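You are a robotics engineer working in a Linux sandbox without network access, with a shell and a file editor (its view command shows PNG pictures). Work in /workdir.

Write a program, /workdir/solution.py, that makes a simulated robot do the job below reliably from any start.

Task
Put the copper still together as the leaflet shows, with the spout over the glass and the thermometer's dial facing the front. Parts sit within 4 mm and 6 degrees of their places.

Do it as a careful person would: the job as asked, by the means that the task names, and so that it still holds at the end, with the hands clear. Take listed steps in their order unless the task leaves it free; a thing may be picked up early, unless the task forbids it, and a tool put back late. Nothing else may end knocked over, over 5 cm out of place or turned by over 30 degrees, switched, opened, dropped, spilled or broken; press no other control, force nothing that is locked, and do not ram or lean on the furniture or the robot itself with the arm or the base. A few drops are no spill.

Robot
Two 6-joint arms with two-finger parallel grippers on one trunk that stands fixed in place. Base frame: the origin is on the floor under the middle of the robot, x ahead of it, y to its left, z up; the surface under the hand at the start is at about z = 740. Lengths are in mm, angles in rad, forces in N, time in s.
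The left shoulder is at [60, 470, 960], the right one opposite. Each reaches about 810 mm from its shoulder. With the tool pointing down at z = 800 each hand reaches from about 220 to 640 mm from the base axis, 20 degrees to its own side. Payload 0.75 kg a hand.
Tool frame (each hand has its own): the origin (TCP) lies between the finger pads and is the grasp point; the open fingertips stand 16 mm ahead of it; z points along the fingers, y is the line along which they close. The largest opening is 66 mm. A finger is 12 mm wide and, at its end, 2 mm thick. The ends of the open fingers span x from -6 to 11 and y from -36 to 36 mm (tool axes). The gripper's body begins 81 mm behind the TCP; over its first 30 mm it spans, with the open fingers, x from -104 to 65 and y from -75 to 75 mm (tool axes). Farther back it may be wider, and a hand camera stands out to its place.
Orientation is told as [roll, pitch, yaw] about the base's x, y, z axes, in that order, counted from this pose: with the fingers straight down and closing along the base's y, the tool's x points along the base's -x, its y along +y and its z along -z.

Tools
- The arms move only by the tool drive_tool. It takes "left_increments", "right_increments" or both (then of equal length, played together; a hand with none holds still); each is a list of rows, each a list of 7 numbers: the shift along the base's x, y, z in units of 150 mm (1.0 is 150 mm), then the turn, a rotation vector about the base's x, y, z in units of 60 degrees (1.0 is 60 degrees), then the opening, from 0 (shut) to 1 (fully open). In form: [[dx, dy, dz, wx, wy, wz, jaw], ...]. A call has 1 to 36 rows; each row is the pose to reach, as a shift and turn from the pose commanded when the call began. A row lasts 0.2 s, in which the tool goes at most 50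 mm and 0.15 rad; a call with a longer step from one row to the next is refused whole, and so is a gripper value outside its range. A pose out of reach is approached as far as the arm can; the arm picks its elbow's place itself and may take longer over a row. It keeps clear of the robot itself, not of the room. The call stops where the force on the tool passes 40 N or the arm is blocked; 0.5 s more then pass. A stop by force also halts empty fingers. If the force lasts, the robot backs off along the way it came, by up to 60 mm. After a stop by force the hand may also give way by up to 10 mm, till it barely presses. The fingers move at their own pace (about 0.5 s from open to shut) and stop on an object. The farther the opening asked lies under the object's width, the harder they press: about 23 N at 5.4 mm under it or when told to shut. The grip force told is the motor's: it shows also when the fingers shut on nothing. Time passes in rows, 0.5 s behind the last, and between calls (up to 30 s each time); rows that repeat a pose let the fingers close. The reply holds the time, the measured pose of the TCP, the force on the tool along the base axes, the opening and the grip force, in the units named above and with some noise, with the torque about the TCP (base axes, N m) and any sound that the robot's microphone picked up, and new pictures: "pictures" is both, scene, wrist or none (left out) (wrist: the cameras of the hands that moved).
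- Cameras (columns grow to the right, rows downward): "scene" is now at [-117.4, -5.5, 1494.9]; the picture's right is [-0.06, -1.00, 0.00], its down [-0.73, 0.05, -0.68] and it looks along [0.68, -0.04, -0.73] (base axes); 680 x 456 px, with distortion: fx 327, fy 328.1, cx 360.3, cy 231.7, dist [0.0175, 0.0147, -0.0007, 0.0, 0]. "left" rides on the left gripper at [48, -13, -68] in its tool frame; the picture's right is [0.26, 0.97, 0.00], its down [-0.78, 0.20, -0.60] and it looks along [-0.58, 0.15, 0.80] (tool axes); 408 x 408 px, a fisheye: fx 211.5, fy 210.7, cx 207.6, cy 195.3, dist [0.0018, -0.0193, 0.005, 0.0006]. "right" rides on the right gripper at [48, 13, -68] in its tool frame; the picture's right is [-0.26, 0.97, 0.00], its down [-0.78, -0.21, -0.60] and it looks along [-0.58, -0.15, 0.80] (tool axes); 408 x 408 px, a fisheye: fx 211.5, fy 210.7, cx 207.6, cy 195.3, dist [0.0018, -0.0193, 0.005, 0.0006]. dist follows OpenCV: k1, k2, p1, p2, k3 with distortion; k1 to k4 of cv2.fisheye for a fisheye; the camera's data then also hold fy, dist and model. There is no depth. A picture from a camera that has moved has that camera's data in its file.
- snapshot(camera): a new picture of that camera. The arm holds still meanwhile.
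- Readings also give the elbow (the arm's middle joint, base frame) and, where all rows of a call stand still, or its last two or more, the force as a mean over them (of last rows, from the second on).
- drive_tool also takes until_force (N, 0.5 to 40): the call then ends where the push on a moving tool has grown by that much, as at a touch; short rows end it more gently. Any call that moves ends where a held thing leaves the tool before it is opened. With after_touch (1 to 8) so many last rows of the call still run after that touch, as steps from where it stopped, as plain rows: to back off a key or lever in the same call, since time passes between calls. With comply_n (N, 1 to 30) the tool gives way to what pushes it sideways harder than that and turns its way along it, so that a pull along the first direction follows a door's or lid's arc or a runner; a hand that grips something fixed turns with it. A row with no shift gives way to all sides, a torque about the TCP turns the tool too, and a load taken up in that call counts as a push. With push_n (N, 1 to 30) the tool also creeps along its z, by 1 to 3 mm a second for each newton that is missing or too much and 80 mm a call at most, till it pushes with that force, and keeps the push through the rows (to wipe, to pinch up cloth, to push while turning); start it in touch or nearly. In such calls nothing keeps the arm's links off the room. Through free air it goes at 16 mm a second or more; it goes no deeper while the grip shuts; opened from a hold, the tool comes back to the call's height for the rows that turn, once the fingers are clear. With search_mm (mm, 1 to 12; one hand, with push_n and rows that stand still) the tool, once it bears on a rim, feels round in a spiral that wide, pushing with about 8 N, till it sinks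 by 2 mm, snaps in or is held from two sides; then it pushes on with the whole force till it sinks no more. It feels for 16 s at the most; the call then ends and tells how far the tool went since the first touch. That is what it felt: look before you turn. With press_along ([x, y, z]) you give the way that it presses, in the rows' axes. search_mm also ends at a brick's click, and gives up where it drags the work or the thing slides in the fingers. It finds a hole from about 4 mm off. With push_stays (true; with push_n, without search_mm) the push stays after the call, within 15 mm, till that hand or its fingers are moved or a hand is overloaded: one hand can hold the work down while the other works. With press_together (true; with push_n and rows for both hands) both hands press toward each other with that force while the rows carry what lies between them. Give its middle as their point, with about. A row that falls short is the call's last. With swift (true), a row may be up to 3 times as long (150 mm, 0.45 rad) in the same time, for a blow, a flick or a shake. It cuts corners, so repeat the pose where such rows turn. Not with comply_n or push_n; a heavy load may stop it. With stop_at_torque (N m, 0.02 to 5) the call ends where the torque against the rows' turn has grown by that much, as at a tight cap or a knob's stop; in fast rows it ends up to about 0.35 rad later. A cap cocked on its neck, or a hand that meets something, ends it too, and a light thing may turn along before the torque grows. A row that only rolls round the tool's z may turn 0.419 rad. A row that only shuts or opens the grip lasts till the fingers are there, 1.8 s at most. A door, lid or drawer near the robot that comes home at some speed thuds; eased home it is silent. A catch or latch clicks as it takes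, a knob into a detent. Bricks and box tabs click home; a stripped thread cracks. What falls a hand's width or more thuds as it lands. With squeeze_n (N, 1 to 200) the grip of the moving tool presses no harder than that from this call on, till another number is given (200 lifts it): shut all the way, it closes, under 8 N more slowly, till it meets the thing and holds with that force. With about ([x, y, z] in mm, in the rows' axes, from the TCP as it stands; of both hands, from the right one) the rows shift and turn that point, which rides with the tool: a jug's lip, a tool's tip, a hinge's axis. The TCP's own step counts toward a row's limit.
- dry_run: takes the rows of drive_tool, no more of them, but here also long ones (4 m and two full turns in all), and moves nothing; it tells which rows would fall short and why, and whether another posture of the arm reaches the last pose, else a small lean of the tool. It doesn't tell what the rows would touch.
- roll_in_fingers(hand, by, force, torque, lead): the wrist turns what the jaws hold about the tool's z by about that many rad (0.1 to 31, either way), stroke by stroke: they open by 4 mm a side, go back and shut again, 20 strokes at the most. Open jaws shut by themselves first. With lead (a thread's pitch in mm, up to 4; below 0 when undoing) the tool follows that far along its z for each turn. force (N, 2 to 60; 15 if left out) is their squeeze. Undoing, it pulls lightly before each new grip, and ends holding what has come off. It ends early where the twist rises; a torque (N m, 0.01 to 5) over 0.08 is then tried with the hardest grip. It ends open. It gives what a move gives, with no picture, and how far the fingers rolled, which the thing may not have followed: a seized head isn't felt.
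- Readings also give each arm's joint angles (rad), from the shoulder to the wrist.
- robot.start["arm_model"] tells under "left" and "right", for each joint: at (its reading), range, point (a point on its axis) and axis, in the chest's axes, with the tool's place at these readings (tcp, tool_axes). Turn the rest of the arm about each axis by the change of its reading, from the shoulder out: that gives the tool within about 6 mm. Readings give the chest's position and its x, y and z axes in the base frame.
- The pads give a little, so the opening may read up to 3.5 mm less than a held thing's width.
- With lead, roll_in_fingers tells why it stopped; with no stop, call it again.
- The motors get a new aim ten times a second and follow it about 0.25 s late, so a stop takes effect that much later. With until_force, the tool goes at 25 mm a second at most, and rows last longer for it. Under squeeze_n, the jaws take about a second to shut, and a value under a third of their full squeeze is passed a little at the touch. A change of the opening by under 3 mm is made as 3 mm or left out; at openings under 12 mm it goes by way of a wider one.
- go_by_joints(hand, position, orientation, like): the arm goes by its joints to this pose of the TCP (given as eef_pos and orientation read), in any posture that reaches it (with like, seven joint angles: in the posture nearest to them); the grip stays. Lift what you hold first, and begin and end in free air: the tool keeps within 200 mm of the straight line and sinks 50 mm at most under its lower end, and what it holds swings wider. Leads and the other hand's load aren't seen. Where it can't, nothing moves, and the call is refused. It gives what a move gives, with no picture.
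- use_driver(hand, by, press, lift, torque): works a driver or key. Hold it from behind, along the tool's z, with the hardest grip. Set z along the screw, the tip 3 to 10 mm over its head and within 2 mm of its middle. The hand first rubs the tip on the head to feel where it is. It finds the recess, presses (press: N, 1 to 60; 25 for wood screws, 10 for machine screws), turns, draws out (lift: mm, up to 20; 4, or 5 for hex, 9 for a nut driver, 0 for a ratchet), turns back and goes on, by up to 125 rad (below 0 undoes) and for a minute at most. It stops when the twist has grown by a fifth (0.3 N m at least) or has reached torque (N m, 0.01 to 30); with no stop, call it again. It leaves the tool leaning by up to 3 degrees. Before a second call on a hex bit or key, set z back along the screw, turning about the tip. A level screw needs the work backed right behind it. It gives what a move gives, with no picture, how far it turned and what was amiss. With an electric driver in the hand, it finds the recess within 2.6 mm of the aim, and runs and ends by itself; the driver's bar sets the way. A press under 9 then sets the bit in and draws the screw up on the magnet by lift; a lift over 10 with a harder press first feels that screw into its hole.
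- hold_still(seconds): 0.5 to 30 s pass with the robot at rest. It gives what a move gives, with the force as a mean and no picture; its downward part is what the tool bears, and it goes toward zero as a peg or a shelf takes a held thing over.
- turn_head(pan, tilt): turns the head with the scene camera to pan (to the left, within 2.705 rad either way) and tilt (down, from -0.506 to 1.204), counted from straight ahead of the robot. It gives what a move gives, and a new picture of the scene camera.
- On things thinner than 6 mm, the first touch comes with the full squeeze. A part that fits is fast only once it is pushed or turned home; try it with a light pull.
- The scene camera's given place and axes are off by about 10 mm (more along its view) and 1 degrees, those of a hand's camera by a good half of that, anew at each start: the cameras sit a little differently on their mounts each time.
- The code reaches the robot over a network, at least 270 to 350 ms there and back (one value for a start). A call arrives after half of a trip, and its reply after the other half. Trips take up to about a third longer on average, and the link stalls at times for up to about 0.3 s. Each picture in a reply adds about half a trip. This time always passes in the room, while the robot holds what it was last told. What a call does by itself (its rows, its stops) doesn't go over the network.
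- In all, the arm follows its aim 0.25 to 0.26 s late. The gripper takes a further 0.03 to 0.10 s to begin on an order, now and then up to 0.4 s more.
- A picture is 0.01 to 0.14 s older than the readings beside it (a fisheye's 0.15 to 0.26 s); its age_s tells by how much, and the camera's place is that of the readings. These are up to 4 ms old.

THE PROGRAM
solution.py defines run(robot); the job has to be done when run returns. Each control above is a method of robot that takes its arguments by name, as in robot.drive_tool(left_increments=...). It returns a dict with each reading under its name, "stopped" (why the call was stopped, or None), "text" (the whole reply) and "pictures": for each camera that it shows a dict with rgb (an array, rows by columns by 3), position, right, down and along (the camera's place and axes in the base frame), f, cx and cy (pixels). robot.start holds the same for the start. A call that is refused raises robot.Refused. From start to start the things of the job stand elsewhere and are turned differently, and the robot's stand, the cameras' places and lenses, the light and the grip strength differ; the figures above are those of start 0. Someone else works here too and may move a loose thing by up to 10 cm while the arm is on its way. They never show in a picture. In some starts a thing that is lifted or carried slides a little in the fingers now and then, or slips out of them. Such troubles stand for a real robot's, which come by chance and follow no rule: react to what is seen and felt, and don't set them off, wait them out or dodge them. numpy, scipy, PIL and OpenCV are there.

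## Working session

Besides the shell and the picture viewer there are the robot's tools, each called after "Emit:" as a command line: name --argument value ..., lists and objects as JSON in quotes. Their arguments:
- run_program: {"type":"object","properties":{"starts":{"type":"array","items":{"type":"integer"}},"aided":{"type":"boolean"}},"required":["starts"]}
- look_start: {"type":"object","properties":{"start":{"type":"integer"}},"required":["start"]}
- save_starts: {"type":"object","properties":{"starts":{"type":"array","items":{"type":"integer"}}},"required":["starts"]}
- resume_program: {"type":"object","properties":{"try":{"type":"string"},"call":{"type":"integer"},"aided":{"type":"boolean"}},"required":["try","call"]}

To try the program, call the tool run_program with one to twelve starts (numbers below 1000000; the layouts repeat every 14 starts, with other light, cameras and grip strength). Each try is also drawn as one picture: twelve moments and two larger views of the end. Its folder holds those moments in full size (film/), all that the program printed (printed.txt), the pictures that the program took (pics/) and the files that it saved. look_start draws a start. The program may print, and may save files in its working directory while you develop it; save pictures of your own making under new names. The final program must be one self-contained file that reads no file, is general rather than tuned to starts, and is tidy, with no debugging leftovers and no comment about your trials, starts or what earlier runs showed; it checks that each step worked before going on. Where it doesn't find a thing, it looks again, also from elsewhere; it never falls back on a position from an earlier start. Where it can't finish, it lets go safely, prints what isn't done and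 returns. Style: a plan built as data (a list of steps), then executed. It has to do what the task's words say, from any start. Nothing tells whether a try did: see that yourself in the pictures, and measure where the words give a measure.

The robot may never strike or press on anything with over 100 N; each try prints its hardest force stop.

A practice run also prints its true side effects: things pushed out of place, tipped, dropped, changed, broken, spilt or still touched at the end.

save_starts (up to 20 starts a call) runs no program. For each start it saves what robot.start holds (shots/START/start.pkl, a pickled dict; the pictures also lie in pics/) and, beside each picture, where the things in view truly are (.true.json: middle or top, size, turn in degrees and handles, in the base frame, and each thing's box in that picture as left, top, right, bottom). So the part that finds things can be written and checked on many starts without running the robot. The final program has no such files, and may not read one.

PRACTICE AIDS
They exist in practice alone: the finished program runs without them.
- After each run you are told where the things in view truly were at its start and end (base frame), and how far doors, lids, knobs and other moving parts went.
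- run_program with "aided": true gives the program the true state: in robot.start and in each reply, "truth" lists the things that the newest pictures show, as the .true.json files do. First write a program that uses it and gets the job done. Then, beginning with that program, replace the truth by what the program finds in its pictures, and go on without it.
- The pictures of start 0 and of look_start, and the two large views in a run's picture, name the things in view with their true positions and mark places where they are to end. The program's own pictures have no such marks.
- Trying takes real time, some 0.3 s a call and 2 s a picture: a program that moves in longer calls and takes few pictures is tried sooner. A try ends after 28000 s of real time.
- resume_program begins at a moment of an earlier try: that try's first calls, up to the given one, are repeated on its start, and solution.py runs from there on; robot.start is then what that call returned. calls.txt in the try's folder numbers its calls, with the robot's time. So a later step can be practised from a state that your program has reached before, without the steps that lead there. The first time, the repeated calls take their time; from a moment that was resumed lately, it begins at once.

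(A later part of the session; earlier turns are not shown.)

```bash
cd /workdir/dev; cat c_pic.py d_parts.py
```

```text
# ---------------------------------------------------------------- pictures

TONE_SCALE = np.array([0.45, 0.09, 0.16])
TONES, TONE_SPREADS = np.array(list(LOOKS.values())).transpose(1, 0, 2) / TONE_SCALE


def tone(rgb):
    """Brightness and two hue measures, scaled by how much they tend to vary on one thing."""
    r, g, b = np.moveaxis(np.log(np.maximum(rgb, 0) + 14.0), -1, 0)
    return np.stack([(r + g) / 2, r - g, g - b], -1) / TONE_SCALE.astype(np.float32)


class Picture:
    def __init__(self, data):
        self.rgb = np.asarray(data["rgb"], np.float32)
        self.focal = np.array([data["f"], data.get("fy", data["f"])])
        self.middle = np.array([data["cx"], data["cy"]])
        self.dist, self.fisheye = np.array(data["dist"], float), data["model"] == "fisheye"
        axes = np.c_[data["right"], data["down"], data["along"]]
        self.told = pose(data["position"], Rotation.from_matrix(axes).as_matrix())

    def project(self, points):
        """Pixels of points given in the camera's frame."""
        xy, z, k = points[..., :2], points[..., 2:], self.dist
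        if self.fisheye:
            r = np.linalg.norm(xy, axis=-1, keepdims=True) + 1e-9
            a = np.arctan2(r, z)
            return self.middle + self.focal * xy / r * a * np.polyval([*k[::-1], 1], np.minimum(a * a, 2))
        xy = xy / np.maximum(z, 1.0)
        r2 = np.sum(xy * xy, -1, keepdims=True)
        skew = 2 * xy * (xy @ k[[3, 2]])[..., None] + r2 * k[[3, 2]]
        return self.middle + self.focal * (xy * np.polyval([k[4], k[1], k[0], 1], r2) + skew)

    def inside(self, pixels, margin=3):
        size = np.array(self.rgb.shape[1::-1])
        ok = np.all((pixels > margin) & (pixels < size - 1 - margin), -1)
        if self.fisheye:
            ok &= np.linalg.norm((pixels - self.middle) / self.focal, axis=-1) < 1.03 - margin / self.focal[0]
        return ok

    def sample(self, pixels, image=None):
        flat = pixels.reshape(-1, 2).astype(np.float32)
        grid = np.resize(flat, (len(flat) // 1024 + 1, 1024, 2))
        image = self.rgb if image is None else image
        found = cv2.remap(image, grid, None, cv2.INTER_LINEAR, borderMode=cv2.BORDER_REPLICATE)
        return found.reshape(grid[..., 0].size, -1)[:len(flat)].reshape(*pixels.shape[:-1], -1)

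    def ridges(self):
        """For each of twelve directions, how far an edge across it stands out from the picture's grain (0 to 1)."""
        tones = cv2.GaussianBlur(tone(self.rgb), (0, 0), 0.9)
        slopes = np.array([cv2.Sobel(tones, -1, 1, 0), cv2.Sobel(tones, -1, 0, 1)])
        slopes /= np.median(np.hypot(*slopes[:, 60:-60:3, 60:-60:3]), (0, 1)) + 0.01
        steep = np.array([np.linalg.norm(np.tensordot(around(a)[:2].astype(np.float32), slopes, 1), axis=-1)
                          for a in np.arange(12) * np.pi / 12])
        steep = np.maximum(steep - np.roll(steep, 6, 0), 0)
        steep = np.maximum(steep - [cv2.GaussianBlur(layer, (0, 0), 3) for layer in steep], 0)
        near = cv2.getStructuringElement(cv2.MORPH_CROSS, (3, 3))
        return np.array([cv2.GaussianBlur(cv2.dilate(layer / (layer + 2), near), (0, 0), 0.6) for layer in steep], np.float16)

    def ridge(self, pixels, normals):
        """How clearly an edge of any colour runs across these normals at these pixels."""
        layer = np.round(np.arctan2(normals[..., 1], normals[..., 0]) / np.pi * 12).astype(int) % 12
        u, v = np.moveaxis(np.clip(pixels + 0.5, 0, np.array(self.rgb.shape[1::-1]) - 1).astype(int), -1, 0)
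        return self.ridges[layer, v, u].astype(np.float32)


def cast_all(bodies, eye, rays):
    """First hits among the posed shapes; the background counts as table."""
    depth, paint = np.full(len(rays), np.inf), np.zeros(len(rays), int)
    for shape, place in bodies:
        reach, hit = shape.cast(carry(inverse(place), eye), rays @ place[:3, :3])
        nearer = reach < depth
        depth[nearer], paint[nearer] = reach[nearer], hit[nearer]
    return depth, paint


class Edges:
    """The edges that one posed shape should show in a picture."""

    def __init__(self, picture, camera, shape, place, bodies, most=260):
        eye, view = camera[:3, 3], inverse(camera)
        points, across, outward = shape.outline(carry(inverse(place), eye))
        points, across, outward = carry(place, points), across @ place[:3, :3].T, outward @ place[:3, :3].T
        pixels = picture.project(carry(view, points))
        keep = np.flatnonzero(picture.inside(pixels, 5) & (points[:, 2] > TABLE_Z - 30))
        cells = np.c_[pixels[keep] / 2, across[keep] * 1.2, np.linalg.norm(points[keep] - eye, axis=1) / 6]
        keep = keep[np.sort(np.unique(np.round(cells), axis=0, return_index=True)[1])]
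        keep = keep[np.linspace(0, len(keep) - 1, min(len(keep), 3 * most)).astype(int)]
        probes = points[keep] + 0.8 * np.stack([outward[keep], -across[keep], across[keep]]) - eye
        depth, paint = (a.reshape(3, -1) for a in cast_all(bodies, eye, unit(probes.reshape(-1, 3))))
        contrast = TONES[paint[1]] - TONES[paint[2]]
        reach = np.linalg.norm(probes[0], axis=1)
        shown = (depth[0] > reach - 1.5) & (depth[2] > reach - 12) & (np.linalg.norm(contrast, axis=1) > 0.2)
        shown = np.flatnonzero(shown)
        shown = shown[np.linspace(0, len(shown) - 1, min(len(shown), most)).astype(int)]
        keep, self.contrast, self.elusive = keep[shown], contrast[shown], np.isin(paint[1, shown], ELUSIVE)
        self.keep, self.trace = keep, shape.trace  # DEV
        self.points, self.pixels = points[keep], pixels[keep]
        along = picture.project(carry(view, self.points + np.cross(across[keep], unit(self.points - eye)) * 0.1))
        step = (picture.project(carry(view, self.points + across[keep] * 0.1)) - self.pixels) / 0.1
        normal = unit((along - self.pixels) @ [[0, 1], [-1, 0]])
        scale = np.sum(normal * step, 1, keepdims=True)
        self.normal = normal * np.sign(scale)
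        self.pull = across[keep] * np.abs(scale)  # pixels across the edge for each mm that it shifts

    def __len__(self):
        return len(self.points)

    def search(self, picture, reach):
        """Finds colour steps of the expected kind across each edge: offsets (px) and strengths (0 to 1)."""
        steps = np.arange(-reach - 2, reach + 2.1, 0.5)
        line = self.pixels[:, None] + steps[:, None] * self.normal[:, None]
        aside = (self.normal @ [[0, 1], [-1, 0]])[:, None]
        colour = sum(picture.sample(line + k * aside) for k in (-1, 0, 1)) / 3
        rise = colour[:, 3:-3] * 0
        for k in (1, 2):
            rise += colour[:, 3 + k:colour.shape[1] - 3 + k] - colour[:, 3 - k:-3 - k]
        slope = np.sqrt(rise.mean(-1) ** 2 + 6 * rise.var(-1))
        tones = tone(colour)
        change = tones[:, :-8] - tones[:, 8:]
        size = np.linalg.norm(self.contrast, axis=1, keepdims=True)
        match = np.einsum("nkc,nc->nk", change, self.contrast / size)
        unsigned = np.linalg.norm(change, axis=-1)
        match = np.where(size > 1, np.maximum(match, 0) ** 1.5 / np.sqrt(unsigned + 1e-6), 0.7 * unsigned)
        before, here, after = slope[:, :-2], slope[:, 1:-1], slope[:, 2:]
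        strength = np.minimum(match / np.clip(0.45 * size, 0.6, 2.0), 1) ** 2 * np.minimum(here / 25, 1)
        if self.elusive.any():
            ridge = picture.ridge(line[self.elusive, 4:-4], self.normal[self.elusive, None])
            strength[self.elusive] = np.clip((ridge - 0.15) / 0.35, 0, 1)
        strength *= (here > before) & (here >= after) & picture.inside(line[:, 4:-4])
        offset = steps[4:-4] + 0.25 * (after - before) / np.maximum(2 * here - before - after, 1e-6)
        best = np.argsort(-strength, axis=1)[:, :reach // 2 + 2]
        self.offsets = np.take_along_axis(np.clip(offset, -99, 99), best, 1)
        self.strengths = np.take_along_axis(strength, best, 1)

    def support(self, shift, width, some=slice(None)):
        """How well each edge is borne out if it lies `shift` px from where it was expected."""
        return np.max(self.strengths[some] * np.exp(-0.5 * ((self.offsets[some] - shift[..., None]) / width) ** 2), -1)

    def pair(self, shift, width):
        """The offset that each edge most likely has, and the trust in it."""
        odds = self.strengths * np.exp(-0.5 * ((self.offsets - shift[:, None]) / width) ** 2)
        total = odds.sum(1)
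        return np.sum(odds * self.offsets, 1) / (total + 1e-12), total / (total + 0.2)



# ---------------------------------------------------------------- the gripper

FINGERTIP, MAX_OPENING = 16.0, 66.0
TAKING, LEAVING = 16.0, 8.0  # how much wider than a part the jaws are opened
FINGERS_AT = np.array([2.5, 0.0, 0.0])  # the gripper's frame, midway along the fingertips' width, from the TCP
LENS_AT = np.array([45.5, 0.0, -68.0])
PALM = Shape(box("robot", (-106, 63), (-75, 75), (-125, -81)), box("robot", (-60, 45), (-45, 45), (-230, -125)),
             box("robot", (40, 68), (-30, 30), (-81, -72)))
PLATFORM = Shape(box("robot", (-100, 170), (-560, 560), (TABLE_Z, 880)))


@functools.lru_cache(32)
def jaws(width):
    """The two fingers in the gripper's frame."""
    blade = [(-5.3, 0, 16), (5.3, 0, 16), (-8.5, 2, 16), (4.4, 2, 16),
             (-31, 6.9, -58), (26.4, 6.9, -58), (-19, 31.3, -58), (20.2, 31.3, -58)]
    root = [(x, y, z) for x, z in ((15, -44), (28, -55), (28, -62), (22, -80), (-12, -80), (-12, -50)) for y in (0, 26)]
    pieces = []
    for side, (corners, sharp_from) in itertools.product((1, -1), ((blade, -38), (root, 0))):
        piece = block("robot", (np.array(corners) + (0, width / 2, 0)) * (1, side, 1))
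        piece.creases = piece.creases[piece.creases[:, 0, 2] > sharp_from]
        pieces.append(piece)
    return Shape(*pieces)


@functools.lru_cache(32)
def gripper_points(width):
    """Points on the gripper, densest at the fingertips, and the extra room that each should have."""
    fine, coarse = jaws(width).cloud(5.0)[0], jaws(width).cloud(10.0)[0]
    points = np.r_[fine[fine[:, 2] > -15], coarse[coarse[:, 2] <= -15], PALM.cloud(24.0)[0]]
    return points, np.minimum(0.07 * (FINGERTIP - points[:, 2]), 10)


def opening_for(width, slack):
    return np.minimum(np.round(width) + slack, MAX_OPENING)


def pinches(centre, axis, width, closing, beyond=7.0, drawback=0.0, step=8):
    """Grips that close along `closing`, lean by every angle to `axis` and reach that far beyond `centre`."""
    grips = []
    for side, lean in itertools.product((1, -1), np.arange(0, 360, step) * DEG):
        y = side * unit(closing)
        z = rot_exp(lean * y) @ -unit(axis)
        grips.append((pose(np.array(centre) + (beyond - FINGERTIP) * z, np.c_[np.cross(y, z), y, z]), width, drawback))
    return grips


def bar_pinches(centre, axis, width, beyond=7.0, drawback=0.0):
    closings = [rot_exp(a * unit(axis)) @ (0, 1, 0) for a in np.arange(0, 180, 10) * DEG]
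    return [grip for closing in closings for grip in pinches(centre, axis, width, closing, beyond, drawback)]


# ---------------------------------------------------------------- the kit

ROUND = 36
LEG_ANGLES = np.array([90, 210, 330]) * DEG
PIN_X = 70.0


class Part:
    """A thing's shape, its symmetry about its own z, its grips, the sides that it can rest on,
    the tips that the hand's camera should see while it is held, and how far closing fingers may turn it."""

    def __init__(self, pieces, symmetry=1, pinches=(), downs=(), tips=(), swivel=0):
        self.shape, self.symmetry, self.pinches, self.tips = Shape(*pieces), symmetry, pinches, np.array(tips, float)
        self.swivels = np.unique([-swivel, 0, swivel]) * DEG
        self.cloud, self.paint = self.shape.cloud(np.clip(self.shape.radius / 22, 1.5, 3.5))
        self.coarse = self.cloud[thin_out(self.cloud, np.clip(self.shape.radius / 8, 4, 10))]
        self.rests = [self.resting(down) for down in ((0, 0, -1), *downs)]

    def grips(self):
        """Poses of the gripper in the part's frame that leave it room, with their widths and drawbacks."""
        places, widths, drawbacks = (np.array(column) for column in zip(*self.pinches))
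        room = np.full(len(places), FAR)
        for width in np.unique(widths):
            some = widths == width
            for opening in (opening_for(width, LEAVING), opening_for(width, TAKING)):
                points, pad = gripper_points(opening)
                room[some] = np.minimum(room[some], (self.shape.distance(carry_all(places[some], points)) - pad / 2).min(1))
        places, widths, drawbacks = places[room > 1.2], widths[room > 1.2], drawbacks[room > 1.2]
        return places, widths, drawbacks, np.array([self.hidden(place, width) for place, width in zip(places, widths)])

    def hidden(self, grip, width):
        """The share of the tips that the camera can't see in this grip."""
        if not len(self.tips):
            return 0.0
        eye = carry(grip, LENS_AT)
        rays = unit(self.tips - eye)
        depth = cast_all([(self.shape, np.eye(4)), (jaws(round(width)), grip)], eye, rays)[0]
        return np.mean((depth < np.linalg.norm(self.tips - eye, axis=1) - 10) | (rays @ unit(grip[:3, 3] - eye) < 0.62))

    def likest(self, place, other):
        """The pose that looks the same as `place` and is turned most like `other`."""
        turn = place[:3, :3].T @ other[:3, :3]
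        spin = np.arctan2(turn[1, 0] - turn[0, 1], turn[0, 0] + turn[1, 1])
        return place @ pose(rot=rot_z(spin if self.symmetry == ROUND else spin - wrap(spin, 2 * np.pi / self.symmetry)))

    def tumbles(self):
        """The part on the table with every side down, as it may lean on something after a fall."""
        spins = lambda tilt: np.linspace(0, 2 * np.pi / self.symmetry, int(16 * np.sin(tilt) / self.symmetry) + 1, False)
        return [self.resting(around(spin, np.sin(tilt), -np.cos(tilt))) for tilt in np.arange(0, 181, 20) * DEG for spin in spins(tilt)]

    def resting(self, down):
        rot = Rotation.align_vectors([-UP], [down])[0].as_matrix()
        return pose((0, 0, TABLE_Z - np.min(self.shape.faces @ rot[2])), rot)


def wall_pinches(radius, z, width, angles, beyond, drawback=0.0):
    return [grip for a in angles for grip in pinches(around(a, radius, z), UP, width, around(a), beyond, drawback)]


def make_base():
    holes = [lathe(("pit", (0, 16.3), (4.9, 16.4)), ("pit", (0, 16.5))).at(pose(around(a, 53.2) - (85, 0, 0)))
             for a in LEG_ANGLES]
    pedestal = lathe(("iron", (0, 16.4), (24, 16.4)), ("iron", (24, 17)), ("iron", (7.3, 29.7)),
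                     ("iron", (7.3, 68.7)), ("iron", (44.9, 68.7)), ("iron", (44.9, 79)),
                     ("iron", (41.5, 79)), ("iron", (41.5, 73)), ("iron", (0, 73)))
    return Part([box("walnut", (-165, 165), (-72, 72), (0, 16.4)), *holes, pedestal.at(pose((55, 0, 0))),
                 hoop("brass", 27.2, 4.2, (-85, 0, 18)), hoop("brass", 19.7, 4.2, (131.3, 0, 18))])


def make_burner():
    body = lathe(("brass", (0, 0), (23.8, 0)), ("brass", (23.8, 16.4)), ("brass", (7.2, 24.8)),
                 ("brass", (7.2, 28.6)), ("brass", (2.8, 28.6)), ("steel", (2.8, 36)), ("steel", (0, 36)))
    return Part([body], ROUND, bar_pinches((0, 0, 13), UP, 47.6, 4.5))


def make_trivet():
    band = lathe(("iron", (46.3, 42.4), (49.9, 42.4)), ("iron", (49.9, 58)), ("iron", (46.3, 58)),
                 ("iron", (46.3, 42.4)), ("iron", (46.4, 42.4)))
    legs = [rod("iron", 3.4, 0, 55).at(pose(around(a, 53.3))) for a in LEG_ANGLES]
    angles = (LEG_ANGLES[:, None] + np.arange(24, 97, 12) * DEG).ravel()
    return Part([band, *legs], 3, wall_pinches(48.1, 51, 3.6, angles, 7.0))


def make_pot():
    body = lathe(("copper", (0, 0), (36.8, 0)),
                 ("copper", (52.7, 6.7), (61, 32), (57.2, 50), (42.4, 64), (26.1, 70.2)),
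                 ("copper", (26.1, 88)), ("copper", (23.3, 88)), ("hollow", (23.3, 60)), ("hollow", (0, 60)))
    loop = rounded([(50, -18.4, 44.8), (79, -18.4, 58.4), (79, 18.4, 58.4), (50, 18.4, 44.8)], 15.5)
    handles = [tube("brass", 2.8, loop, (-13.6, 0, 29)).at(pose(rot=rot_z(a))) for a in (0, np.pi)]
    return Part([body, *handles], 2, bar_pinches((0, 0, 81), UP, 52.2, 6))


def make_head():
    body = lathe(("copper", (0, 0), (20.8, 0)), ("copper", (20.8, 18.4)),
                 ("copper", (38.5, 20), (44, 30), (35.8, 42), (19, 52), (11.2, 60.1)))
    return Part([body, socket(10.4, 8, 60.1, 78)], ROUND, bar_pinches((0, 0, 70), UP, 20.8))


def make_glass():
    body = lathe(("glass", (0, 0), (15, 0)), ("glass", (19.4, 46)), ("glass", (17.9, 46)),
                 ("glass", (13.5, 5)), ("glass", (0, 5)))
    grips = bar_pinches((0, 0, 39), UP, 39) + wall_pinches(17.2, 48, 7.0, np.arange(0, 360, 10) * DEG, 6.3, 2.0)
    return Part([body, hoop("cobalt", 18.8, 2.5, (0, 0, 47.1))], ROUND, grips)


def make_bucket():
    body = lathe(("copper", (0, 0), (39.1, 0)), ("copper", (39.3, 82.3)), ("copper", (37.3, 82.3)),
                 ("hollow", (37.3, 50)), ("hollow", (0, 50)))
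    spout = tube("copper", 3.3, rounded([(36, 0, 15), (71, 0, 15.5), (78, 0, 3.1)], 5))
    return Part([body, hoop("copper", 38.8, 3.5, (0, 0, 82.3)), socket(10.6, 7, 82.2, 104), spout],
                1, bar_pinches((0, 0, 95), UP, 21.2))


def make_pipe():
    bends = np.array([(-PIN_X, 0, 54), (-PIN_X, 0, 71.6), (-43.1, 0, 76.5), (53, 0, 50.4),
                      (PIN_X, 0, 37.4), (PIN_X, 0, 17.4)])
    ends = [lathe(("brass", (0, z), (5, z)), ("brass", (5, z + 12)), ("brass", (8.8, z + 12)),
                  ("brass", (8.8, z + 17.7)), ("brass", (0, z + 17.7))).at(pose((x, 0, 0)))
            for x, z in ((PIN_X, 0), (-PIN_X, 36))]
    slope = bends[3] - bends[2]
    grips = bar_pinches(bends[2] + 0.42 * slope, unit(slope), 11.8, 9) + bar_pinches((-40, 0, 89), UP, 13.2, 3.5, 1.0)
    return Part([tube("copper", 5.9, rounded(bends, 6)), *ends, socket(6.6, 2.8, 72, 95).at(pose((-40, 0, 0)))],
                1, grips, [(0, 1, 0), (0, -1, 0)], [(PIN_X, 0, 14), (-PIN_X, 0, 50)])


def make_thermometer():
    case = lathe(("steel", (0, -5.8), (16.8, -5.8)), ("chrome", (16.8, 5.8)), ("steel", (0, 5.8)))
    grips = pinches((0, 0, 0), UP, 11.6, (0, 1, 0), 5) + pinches((0, 0, 0), UP, 11.6, (0, 1, 0), -5, 1.0, 4)
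    for a in np.arange(-45, 46, 15) * DEG:
        grips += pinches((0, 0, 0), (0, 1, 0), 34, (np.cos(a), 0, np.sin(a)), 2.0, 0.3 + a * a)
    return Part([case.at(pose(rot=rot_x(90 * DEG))), rod("chrome", 2.5, -34, -16)], 2, grips,
                [(0, 1, 0), (0, -1, 0), (0.89, 0, -0.46), (-0.89, 0, -0.46)], [(0, 0, z) for z in (-33, -29, -25)], 14)


def make_holder():
    return Part([box("pine", (-117.5, 117.5), (-32, 32), (0, 23.6)), box("pine", (-113.8, -82), (-16, 16), (23.6, 60))])


def make_leaflet():
    return Part([block("paper", [(x + d, y, z) for x, z in ((0, 0), (120, 270)) for y in (-210, 210) for d in (0, 3)])])


KIT = {"leaflet": make_leaflet(), "base": make_base(), "pot": make_pot(), "bucket": make_bucket(), "head": make_head(),
       "holder": make_holder(), "burner": make_burner(), "glass": make_glass(), "trivet": make_trivet(),
       "pipe": make_pipe(), "thermometer": make_thermometer()}
```

```bash
cd /workdir/dev; cat e_arm.py f_track.py g_find.py
```

```text
# ---------------------------------------------------------------- arms

SHOULDER = {"left": np.array([60.0, 470.0, 960.0]), "right": np.array([60.0, -470.0, 960.0])}
JOINTS = (((0, 0, 0), 2), ((0, 0, 0), 1), ((60, 0, 300), 1), ((0, 0, 300), 2), ((0, 0, 0), 1), ((0, 0, 0), 2))
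UPPER_ARM, CRANK, FOREARM, WRIST_TO_TCP = np.hypot(60, 300), np.arctan2(60, 300), 300.0, 199.7
LIMB_RADIUS = 48.0
JOINT_LOW = np.array([-2.2, -0.9, 0.42, -1.95, 0.19, -3.0])
JOINT_HIGH = np.array([2.2, 1.215, 2.7, 1.95, 2.15, 3.0])
JOINT_PLAY = np.array([3.1, 21.4, 8.3, 3.2, 5.6, 3.5]) * 1e-3  # how far friction keeps a joint behind its aim
JOINT_SAG = np.array([0, 16, 17, 35, 21, 0]) * 1e-6  # how far weight bends it for each mm of the hand's lever
JOINT_NOISE = np.array([1.0, 2.2, 3.5, 1.8, 2.5, 2.0]) * 1e-3  # scatter of where it comes to rest
JOINT_STEP = np.array([0.6, 2, 1, 1, 1, 1]) * 1e-3  # smaller moves don't count as a change of direction
FINGERS_DOWN = np.diag([-1.0, 1.0, -1.0])


def link(k, angles):
    offset, axis = JOINTS[k]
    t, (a, b) = np.zeros((*np.shape(angles), 4, 4)) + pose(offset), (2, 0) if axis == 1 else (0, 1)
    t[..., a, a] = t[..., b, b] = np.cos(angles)
    t[..., b, a], t[..., a, b] = np.sin(angles), -np.sin(angles)
    return t


def tool_at(hand, joints):
    t = pose(SHOULDER[hand])
    for k in range(6):
        t = t @ link(k, joints[..., k])
    return t @ pose((0, 0, WRIST_TO_TCP))


def limbs_at(hand, joints):
    """Points along the middle of the arm, from halfway up to the elbow out to the wrist."""
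    upper = pose(SHOULDER[hand]) @ link(0, joints[:, 0]) @ link(1, joints[:, 1])
    return np.concatenate([carry_all(upper, np.linspace((30, 0, 150), JOINTS[2][0], 4)),
                           carry_all(upper @ link(2, joints[:, 2]), np.linspace((0, 0, 40), JOINTS[3][0], 7))], 1)


def joints_for(hand, tools):
    """Joint angles for one or many tool poses; the elbow is straight where a pose is out of reach."""
    x, y, z = np.moveaxis(tools[..., :3, 3] - WRIST_TO_TCP * tools[..., :3, 2] - SHOULDER[hand], -1, 0)
    cos = np.clip((x * x + y * y + z * z - UPPER_ARM ** 2 - FOREARM ** 2) / (2 * UPPER_ARM * FOREARM), -1, 1)
    bend, waist = np.arccos(cos), np.arctan2(y, x)
    lean = np.arctan2(np.hypot(x, y), z) - np.arctan2(FOREARM * np.sin(bend), UPPER_ARM + FOREARM * cos)
    c, s, cp, sp = np.cos(waist), np.sin(waist), np.cos(lean + bend), np.sin(lean + bend)
    forearm = np.stack([c * cp, s * cp, -sp, -s, c, 0 * c, c * sp, s * sp, cp], -1).reshape(*c.shape, 3, 3)
    m = forearm @ tools[..., :3, :3]
    return np.stack([waist, lean - CRANK, bend + CRANK, np.arctan2(m[..., 1, 2], m[..., 0, 2]),
                     np.arccos(np.clip(m[..., 2, 2], -1, 1)), np.arctan2(m[..., 2, 1], -m[..., 2, 0])], -1)


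def strain(joints, margin=0.0):
    """Grows as joints come near their ends, and is infinite within the margin of them."""
    room = np.minimum(joints - JOINT_LOW, JOINT_HIGH - joints)
    cost = np.sum(np.maximum(1 - room / (0.3, 0.12, 0.4, 0.6, 0.35, 0.3), 0) ** 2, -1)
    return np.where(room.min(-1) > margin, cost, np.inf)


def stray(a, b):
    """How one or many poses `b` differ from `a`: the shift in the base's axes and the turn in the tool's."""
    return np.concatenate([b[..., :3, 3] - a[:3, 3], rot_log(a[:3, :3].T @ b[..., :3, :3])], -1)


def jacobian(hand, joints):
    return stray(tool_at(hand, joints), tool_at(hand, joints + 1e-4 * np.eye(6))).T / 1e-4


class Arm:
    """Drives one arm along joint paths, making up for the lag that friction and weight give each joint."""

    def __init__(self, robot, hand):
        self.robot, self.hand, self.opening = robot, hand, MAX_OPENING
        self.read(robot.start)
        self.play, self.sides = JOINT_PLAY.copy(), np.zeros(6)
        self.aim = tool_at(hand, self.aim_for(self.joints))
        self.doubt = np.diag(np.r_[np.zeros(6), 0.12 * JOINT_PLAY] ** 2)  # covariance of the aim and of each joint's play
        self.doubt[:6, :6] = variance(4, 1)

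    def read(self, reply):
        roll, pitch, yaw = reply[f"{self.hand}_orientation"]
        self.tool = pose(reply[f"{self.hand}_eef_pos"], rot_z(yaw) @ rot_y(pitch) @ rot_x(roll) @ FINGERS_DOWN)
        self.joints, self.width = joints_for(self.hand, self.tool), reply[f"{self.hand}_width"]
        self.overstretched = reply[f"{self.hand}_joint angles"][3] < CRANK
        self.reply = reply  # DEV

    def aim_for(self, joints):
        """What the joints have to be told so as to come to rest at these angles."""
        levers = -jacobian(self.hand, joints)[2]
        lag = self.sides * self.play - JOINT_SAG * levers
        lag[1] += 16e-6 * self.sides[1] * (levers[1] - 500) - 0.0147 * np.sin(joints[1] + CRANK) - 0.0076
        return joints + lag

    def forget_aim(self):
        self.aim = self.tool
        self.doubt[:6, :6] += variance(12, 2)

    def follow(self, path, speed=30.0, free=True, **options):
        """Goes through the joint angles of `path` at `speed` mm a row; tells whether nothing stopped it."""
        if self.overstretched:
            self.bend_elbow()
        start, aims, paces = self.joints, [joints_for(self.hand, self.aim)], []
        for last, joints in zip([start, *path], path):
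            self.sides = np.where(np.abs(joints - last) > JOINT_STEP, np.sign(joints - last), self.sides)
            aims += [self.aim_for(last), self.aim_for(joints)]
            paces += [40.0, speed]
        rows = [row for a, b, pace in zip(aims, aims[1:], paces) for row in self.rows_between(a, b, pace)]
        done = self.drive([*rows, tool_at(self.hand, aims[-1])], **options)
        dev_follow(self, start, path, aims, None, done, free)  # DEV
        if done and free:
            self.learn(self.joints - start, path[-1] - last)
        return done

    def rows_between(self, a, b, pace):
        marks = tool_at(self.hand, np.linspace(a, b, 7))
        far, turn = 6 * np.max([gap(*pair) for pair in zip(marks, marks[1:])], 0)
        count = np.ceil(max(far / pace, max(turn, np.abs(b - a).max()) / min(pace / 200, 0.13)) - 0.03)
        return tool_at(self.hand, np.linspace(a, b, int(count) + 1)[1:])

    def drive(self, rows, **options):
        while rows:
            turns = [gap(self.aim, row)[1] for row in rows[:36]]
            count = next((k for k, turn in enumerate(turns) if turn > 2.8), len(turns))
            steps = [[*map(float, (row[:3, 3] - self.aim[:3, 3]) / 150),
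                      *map(float, rot_log(row[:3, :3] @ self.aim[:3, :3].T) / (60 * DEG)),
                      float(self.opening / MAX_OPENING)] for row in rows[:count]]
            reply = self.robot.drive_tool(**{f"{self.hand}_increments": steps}, **options)
            self.read(reply)
            self.aim, rows = rows[count - 1], rows[count:]
            if reply["stopped"] or "out of reach" in reply["text"]:
                note("STOP", self.hand, reply["stopped"], [t for t in reply["text"].split("\n") if "reach" in t])  # DEV
                self.forget_aim()
                return False
        return True

    def learn(self, way, last_leg):
        """Corrects the tracked aim and each joint's play from where the joints came to rest."""
        far = np.abs(way).max()
        sliding = np.where(far > 0.3, np.abs(last_leg) > 0.02, way * self.sides > 0.003)
        noise = np.where(sliding, JOINT_NOISE * (1 + min(far, 0.5)), self.play)
        lever = jacobian(self.hand, self.joints)
        rows = np.c_[np.eye(6), -lever * self.sides * sliding]
        self.doubt[:6, :6] += variance(0.2 + min(far, 1), 0.03 + 0.1 * min(far, 1))
        gain = self.doubt @ rows.T @ np.linalg.inv(rows @ self.doubt @ rows.T + lever * noise ** 2 @ lever.T + variance(0.5, 0.17))
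        step = gain @ stray(self.aim, tool_at(self.hand, self.aim_for(self.joints)))
        self.doubt -= gain @ rows @ self.doubt
        self.aim = pose(self.aim[:3, 3] + step[:3], self.aim[:3, :3] @ rot_exp(step[3:6]))
        self.play = np.clip(self.play + step[6:], 0.4 * JOINT_PLAY, 1.6 * JOINT_PLAY)

    def bend_elbow(self):
        """Brings the elbow back when it has swung through straight."""
        roll, pitch, yaw = Rotation.from_matrix(self.tool[:3, :3] @ FINGERS_DOWN).as_euler("xyz")
        self.read(self.robot.go_by_joints(hand=self.hand, position=self.tool[:3, 3].tolist(), orientation=[roll, pitch, yaw],
                                          like=np.insert(self.joints, 2, 0).tolist()))
        self.forget_aim()

    def set_jaws(self, opening, **options):
        self.opening = np.clip(opening, 0, MAX_OPENING)
        self.drive([self.aim] * 2, **options)
        self.doubt[2, 2] += 1.5 ** 2


# ---------------------------------------------------------------- keeping track of where things are

SWAY = variance(0.6, 0.22)  # the share of an arm's error that changes with its posture
FIT_ERROR = variance(0.25, 0.35)
TRIAL_STARTS = np.random.default_rng(0).normal(size=(900, 6)) * np.linspace(0, 1.6, 900)[:, None] ** 0.5


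class Frames:
    """Kalman filter over a tree of frames. Each stands at parent @ given @ own, of which `own` is estimated."""

    def __init__(self):
        self.parent, self.given, self.own, self.slot = {}, {}, {}, {}
        self.cov = np.zeros((0, 0))

    def put(self, name, parent, place, cov):
        """Starts the estimate of a frame afresh; `place` counts from its parent."""
        if name not in self.slot:
            self.slot[name] = slice(len(self.cov), len(self.cov) + 6)
            self.cov = np.pad(self.cov, (0, 6))
        slot = self.slot[name]
        self.cov[slot], self.cov[:, slot] = 0, 0
        self.cov[slot, slot] = cov
        self.parent[name], self.given[name], self.own[name] = parent, np.eye(4), place

    def loosen(self, name, cov):
        self.cov[self.slot[name], self.slot[name]] += cov

    def respin(self, name, turn):
        """Tells the same estimate in axes that are turned by `turn`."""
        slot, back = self.slot[name], transfer(inverse(turn))
        self.own[name] = self.own[name] @ turn
        self.cov[slot] = back @ self.cov[slot]
        self.cov[:, slot] = self.cov[:, slot] @ back.T

    def fade(self, name, keep, cov):
        """Lets a passing error die away to the share `keep`, while a new one of size `cov` takes over."""
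        self.own[name] = twist(keep * untwist(self.own[name]))
        self.cov[self.slot[name]] *= keep
        self.cov[:, self.slot[name]] *= keep
        self.loosen(name, (1 - keep ** 2) * cov)

    def place(self, name):
        return np.eye(4) if name is None else self.place(self.parent[name]) @ self.given[name] @ self.own[name]

    def between(self, name, other):
        return inverse(self.place(other)) @ self.place(name)

    def leverage(self, name, other):
        """How the errors of all frames move `name` against `other`, told in the frame `name`."""
        rows = np.zeros((6, len(self.cov)))
        for frame, sign in ((name, 1), (other, -1)):
            while frame:
                rows[:, self.slot[frame]] += sign * transfer(self.place(frame))
                frame = self.parent[frame]
        return transfer(inverse(self.place(name))) @ rows

    def spread(self, name, other):
        rows = self.leverage(name, other)
        return rows @ self.cov @ rows.T

    def update(self, name, other, seen, weight, pull):
        """Takes in that `name` is near `seen` against `other`; a motion m from there costs m'Wm / 2 - pull'm."""
        soften = np.linalg.inv(np.eye(6) + weight @ FIT_ERROR)
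        weight, pull, rows = soften @ weight, soften @ pull, self.leverage(name, other)
        cross, before, step = self.cov @ rows.T, dict(self.own), np.zeros(len(self.cov))
        gain = cross @ np.linalg.inv(np.eye(6) + weight @ rows @ cross)
        for _ in range(3):
            step = gain @ (pull - weight @ (untwist(inverse(seen) @ self.between(name, other)) - rows @ step))
            self.own = {frame: own @ twist(step[self.slot[frame]]) for frame, own in before.items()}
        self.cov -= gain @ weight @ cross.T
        self.cov = (self.cov + self.cov.T) / 2


class Fit:
    """The pose at which a shape's edges best agree with a picture, given where it is expected."""

    def __init__(self, picture, camera, shape, others, expected, cov, start=None):
        self.place, self.support, self.count, self.surprise = expected if start is None else start, 0.0, 0, 0.0
        cov = cov + FIT_ERROR
        prior = np.linalg.inv(cov)
        roam = cov if start is None else np.linalg.inv(prior + np.linalg.inv(variance(5, 5)))
        for _ in range(4):
            edges = Edges(picture, camera, shape, self.place, [*others, (shape, self.place)])
            if len(edges) < 14:
                self.support, self.count = 0.0, 0
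                return
            lever = np.c_[edges.pull, np.cross(edges.points - self.place[:3, 3], edges.pull)]
            rows = (lever.reshape(-1, 3) @ self.place[:3, :3]).reshape(-1, 6)
            reach = int(np.clip(3 * np.percentile(np.sum(rows @ roam * rows, 1), 85) ** 0.5, 3, 26))
            edges.search(picture, reach)
            mean = untwist(inverse(self.place) @ expected)
            width = max(reach / 7, 1.5)
            starts = self.best_starts(edges, rows, roam, width) if reach > 4 else [np.zeros(6)]
            _, step, shift, weight, pull = max((self.settle(edges, rows, mean, prior, s, width) for s in starts),
                                               key=lambda result: result[0])
            self.at = self.place  # DEV
            self.place, self.weight, self.pull = self.place @ twist(step), weight, pull - weight @ step
            self.support, self.count = np.mean(edges.support(shift, 1.0)), len(edges)
            self.surprise = np.sqrt((step - mean) @ prior @ (step - mean))
            self.edges = edges  # DEV
            if np.percentile(np.abs(shift), 90) < 1.5:
                return
            roam = np.linalg.inv(prior + weight / 30)

    @staticmethod
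    def best_starts(edges, rows, roam, width):
        trials = TRIAL_STARTS @ np.linalg.cholesky(roam).T
        some = slice(None, None, len(edges) // 70 + 1)
        scores = edges.support(trials @ rows[some].T, 1.3 * width, some).mean(1)
        return [trials[0], *trials[np.argsort(-scores)[:4]]]

    @staticmethod
    def settle(edges, rows, mean, prior, start, width):
        """Pairs edges and solves in turn. Two more unknowns let the outline swell by size and by glare."""
        rows = np.c_[rows, 0.2 * np.linalg.norm(edges.pull, axis=1), 0.15 * np.clip(edges.contrast[:, 0], -1, 1)]
        step, firm = np.r_[start, 0, 0], np.eye(8)
        firm[:6, :6] = prior
        for width in np.geomspace(1.3 * width, 0.9, 7):
            offset, trust = edges.pair(rows @ step, width)
            weighted = rows * (trust / (2 + 4 * width ** 2))[:, None]
            weight, pull = weighted.T @ rows, weighted.T @ offset
            step = np.linalg.solve(weight + firm, pull + np.r_[prior @ mean, 0, 0])
        shift, stray = rows @ step, step[:6] - mean
        score = edges.support(shift, 1.2).sum() / 3 - stray @ prior @ stray / 2
        spare = weight[:6, 6:] @ np.linalg.inv(weight[6:, 6:] + np.eye(2))
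        return score, step[:6], shift, weight[:6, :6] - spare @ weight[6:, :6], pull[:6] - spare @ pull[6:]


# ---------------------------------------------------------------- searching the table

TABLE_DEPTH, TABLE_WIDTH = (235.0, 900.0), 1360
GRID_STEPS = np.stack(np.mgrid[-4:5, -4:5], -1).reshape(-1, 2)


def likelihood(tones, material):
    distance = np.sum(((tones - TONES[material]) / TONE_SPREADS[material]) ** 2, -1)
    return (1 + distance / 8) ** -5.5 / np.prod(TONE_SPREADS[material])


def table_tone(picture, camera, bodies):
    """The most common tone where the table should show bare."""
    x, y = np.mgrid[250:760:17, -560:561:20].reshape(2, -1)
    points = np.c_[x, y, np.full(len(x), TABLE_Z)]
    pixels = picture.project(carry(inverse(camera), points))
    bare = picture.inside(pixels, 8) & np.isinf(cast_all(bodies, camera[:3, 3], unit(points - camera[:3, 3]))[0])
    tones = tone(picture.sample(pixels[bare]) if bare.sum() > 20 else picture.rgb[::12, ::12].reshape(-1, 3))
    tones = tones[tones[:, 0] > np.percentile(tones[:, 0], 90) - 1.5]
    return np.median(tones, 0)


def table_corners(picture, camera):
    """The low and the high corner of the table's top."""
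    strip = np.array([[350.0, -1000.0], [600.0, 1000.0]])
    bare = (Chart(picture, camera, [], strip, strip, TABLE_Z, 5).bare > 0.05).mean(0)
    low = strip[0, 1] + 5 * np.argmax(np.convolve(bare, np.ones(TABLE_WIDTH // 5), "valid"))
    return np.c_[TABLE_DEPTH, (low + 20, low + TABLE_WIDTH - 20)]


class Chart:
    """A picture laid flat on a level plane, with the odds for each material against what is known to be there."""

    def __init__(self, picture, camera, bodies, table, area, height, cell):
        self.eye, self.corner, self.height, self.cell = camera[:3, 3], area[0], height, cell
        x, y = np.meshgrid(*(np.arange(low, high, cell) for low, high in area.T), indexing="ij")
        pixels = picture.project(carry(inverse(camera), np.stack([x, y, np.full(x.shape, height)], -1)))
        self.tones = tone(picture.sample(pixels, cv2.GaussianBlur(picture.rgb, (0, 0), 0.6)))
        self.tones -= table_tone(picture, camera, bodies)
        self.bare = 0.85 * likelihood(self.tones, MATERIAL["table"]) + 0.15 * likelihood(self.tones, MATERIAL["shadow"])
        self.covered = np.zeros(x.shape, bool)
        for shape, place in bodies:
            mask = self.mask(carry(place, shape.faces))
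            materials = range(len(LOOKS)) if MATERIAL["paper"] in shape.paint else np.unique(shape.paint)
            self.bare[mask] += 2 * sum(likelihood(self.tones[mask], material) for material in materials)
            self.covered |= mask
        (x0, y0), (x1, y1) = table
        top = np.array([[(x0, y0, TABLE_Z), (x1, y0, TABLE_Z), (x1, y1, TABLE_Z), (x0, y1, TABLE_Z)]])
        self.open = picture.inside(pixels) & self.mask(top)

    def cells(self, points):
        scale = (self.eye[2] - self.height) / np.maximum(self.eye[2] - points[..., 2:], 5)
        flat = self.eye[:2] + (points[..., :2] - self.eye[:2]) * scale
        return np.round((flat - self.corner) / self.cell).astype(int)

    def mask(self, faces):
        image = np.zeros(self.bare.shape, np.uint8)
        for face in self.cells(faces[np.any(faces[..., 2] < self.eye[2] - 5, 1)]):
            cv2.fillConvexPoly(image, face[:, ::-1].astype(np.int32), 1)
        return cv2.dilate(image, np.ones((3, 3))) > 0

    def odds(self, material):
        odds = np.log((likelihood(self.tones, material) + 0.012) / (self.bare + 0.012))
        return np.clip(odds, np.where(self.covered, -0.3, -1), 3) * self.open

    def stamp(self, part, place):
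        """The cells that a part covers and the material that shows in each."""
        points = carry(place, part.cloud)
        order = np.argsort(-points[:, 2])
        cells = self.cells(points[order])
        first = np.unique(cells @ [1 << 16, 1], return_index=True)[1]
        return cells[first], part.paint[order[first]]

    def spots(self, odds, radius, count, refuted):
        """Places where the odds gather in a patch of about that radius, but for those that are known to be wrong."""
        near, far = (cv2.GaussianBlur(np.clip(odds, -0.1, 3), (0, 0), k * radius / self.cell) for k in (0.45, 1.2))
        heat, found = near - 0.8 * far, []
        for i, j in self.cells(np.reshape(refuted, (-1, 3))):
            cv2.circle(heat, (int(j), int(i)), int(radius / self.cell), 0, -1)
        while len(found) < count and heat.max() > 0:
            i, j = np.unravel_index(np.argmax(heat), heat.shape)
            found.append(self.corner + self.cell * np.array([i, j]))
            cv2.circle(heat, (int(j), int(i)), int(1.2 * radius / self.cell), 0, -1)
        return found


class Search:
    """Scores poses of a part on the table by how well its colours fit a picture."""

    def __init__(self, picture, camera, bodies, table, part, area, height):
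        self.part, self.radius = part, part.shape.radius
        self.chart = Chart(picture, camera, bodies, table, area + [[-self.radius], [self.radius]],
                           height, np.clip(self.radius / 25, 1.5, 5.0))
        self.odds = np.zeros((len(LOOKS), *self.chart.open.shape), np.float32)
        for material in np.unique(part.paint):
            self.odds[material] = self.chart.odds(material)

    def slide(self, place, reach):
        """The best score and pose within about `reach` mm of a pose."""
        cells, paint = self.chart.stamp(self.part, place)
        steps = GRID_STEPS * round(reach / self.chart.cell / 4 + 0.49)
        some = slice(None, None, len(cells) // 400 + 1 if reach else 1)
        at = np.clip(cells[some] + steps[:None if reach else 1, None], 0, np.array(self.chart.open.shape) - 1)
        scores = self.odds[paint[some], at[..., 0], at[..., 1]].mean(1) * len(cells) * self.chart.cell ** 2
        return scores.max(), shifted(place, (*steps[np.argmax(scores)] * self.chart.cell, 0))

    def turns(self, place):
        upright = place[2, 2] > 0.95
        return np.arange(0, 360 / (self.part.symmetry if upright else 1), 12) * DEG

    def candidates(self, rests, count, refuted):
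        """Scores and poses, the best first, from the likeliest few spots."""
        found = []
        spots = self.chart.spots(self.odds[np.unique(self.part.paint)].max(0), self.radius, count, refuted)
        for spot, rest in itertools.product(spots, rests):
            places = [swivelled(rest, turn) for turn in self.turns(rest)]
            places = [shifted(place, (*(spot - carry(place, self.part.shape.centre)[:2]), 0)) for place in places]
            found += peaks([self.slide(self.slide(place, self.radius / 2)[1], self.chart.cell) for place in places])
        return sorted(found, key=lambda trial: -trial[0])

    def spins(self, place):
        """The best scores and poses when the part is turned on its spot."""
        return peaks([self.slide(swivelled(place, turn), 0) for turn in self.turns(place)])


def peaks(trials):
    scores = np.array([score for score, _ in trials])
    tops = np.flatnonzero((scores >= np.roll(scores, 1)) & (scores >= np.roll(scores, -1)))
    return [trials[k] for k in tops[np.argsort(-scores[tops])[:2]]]
```

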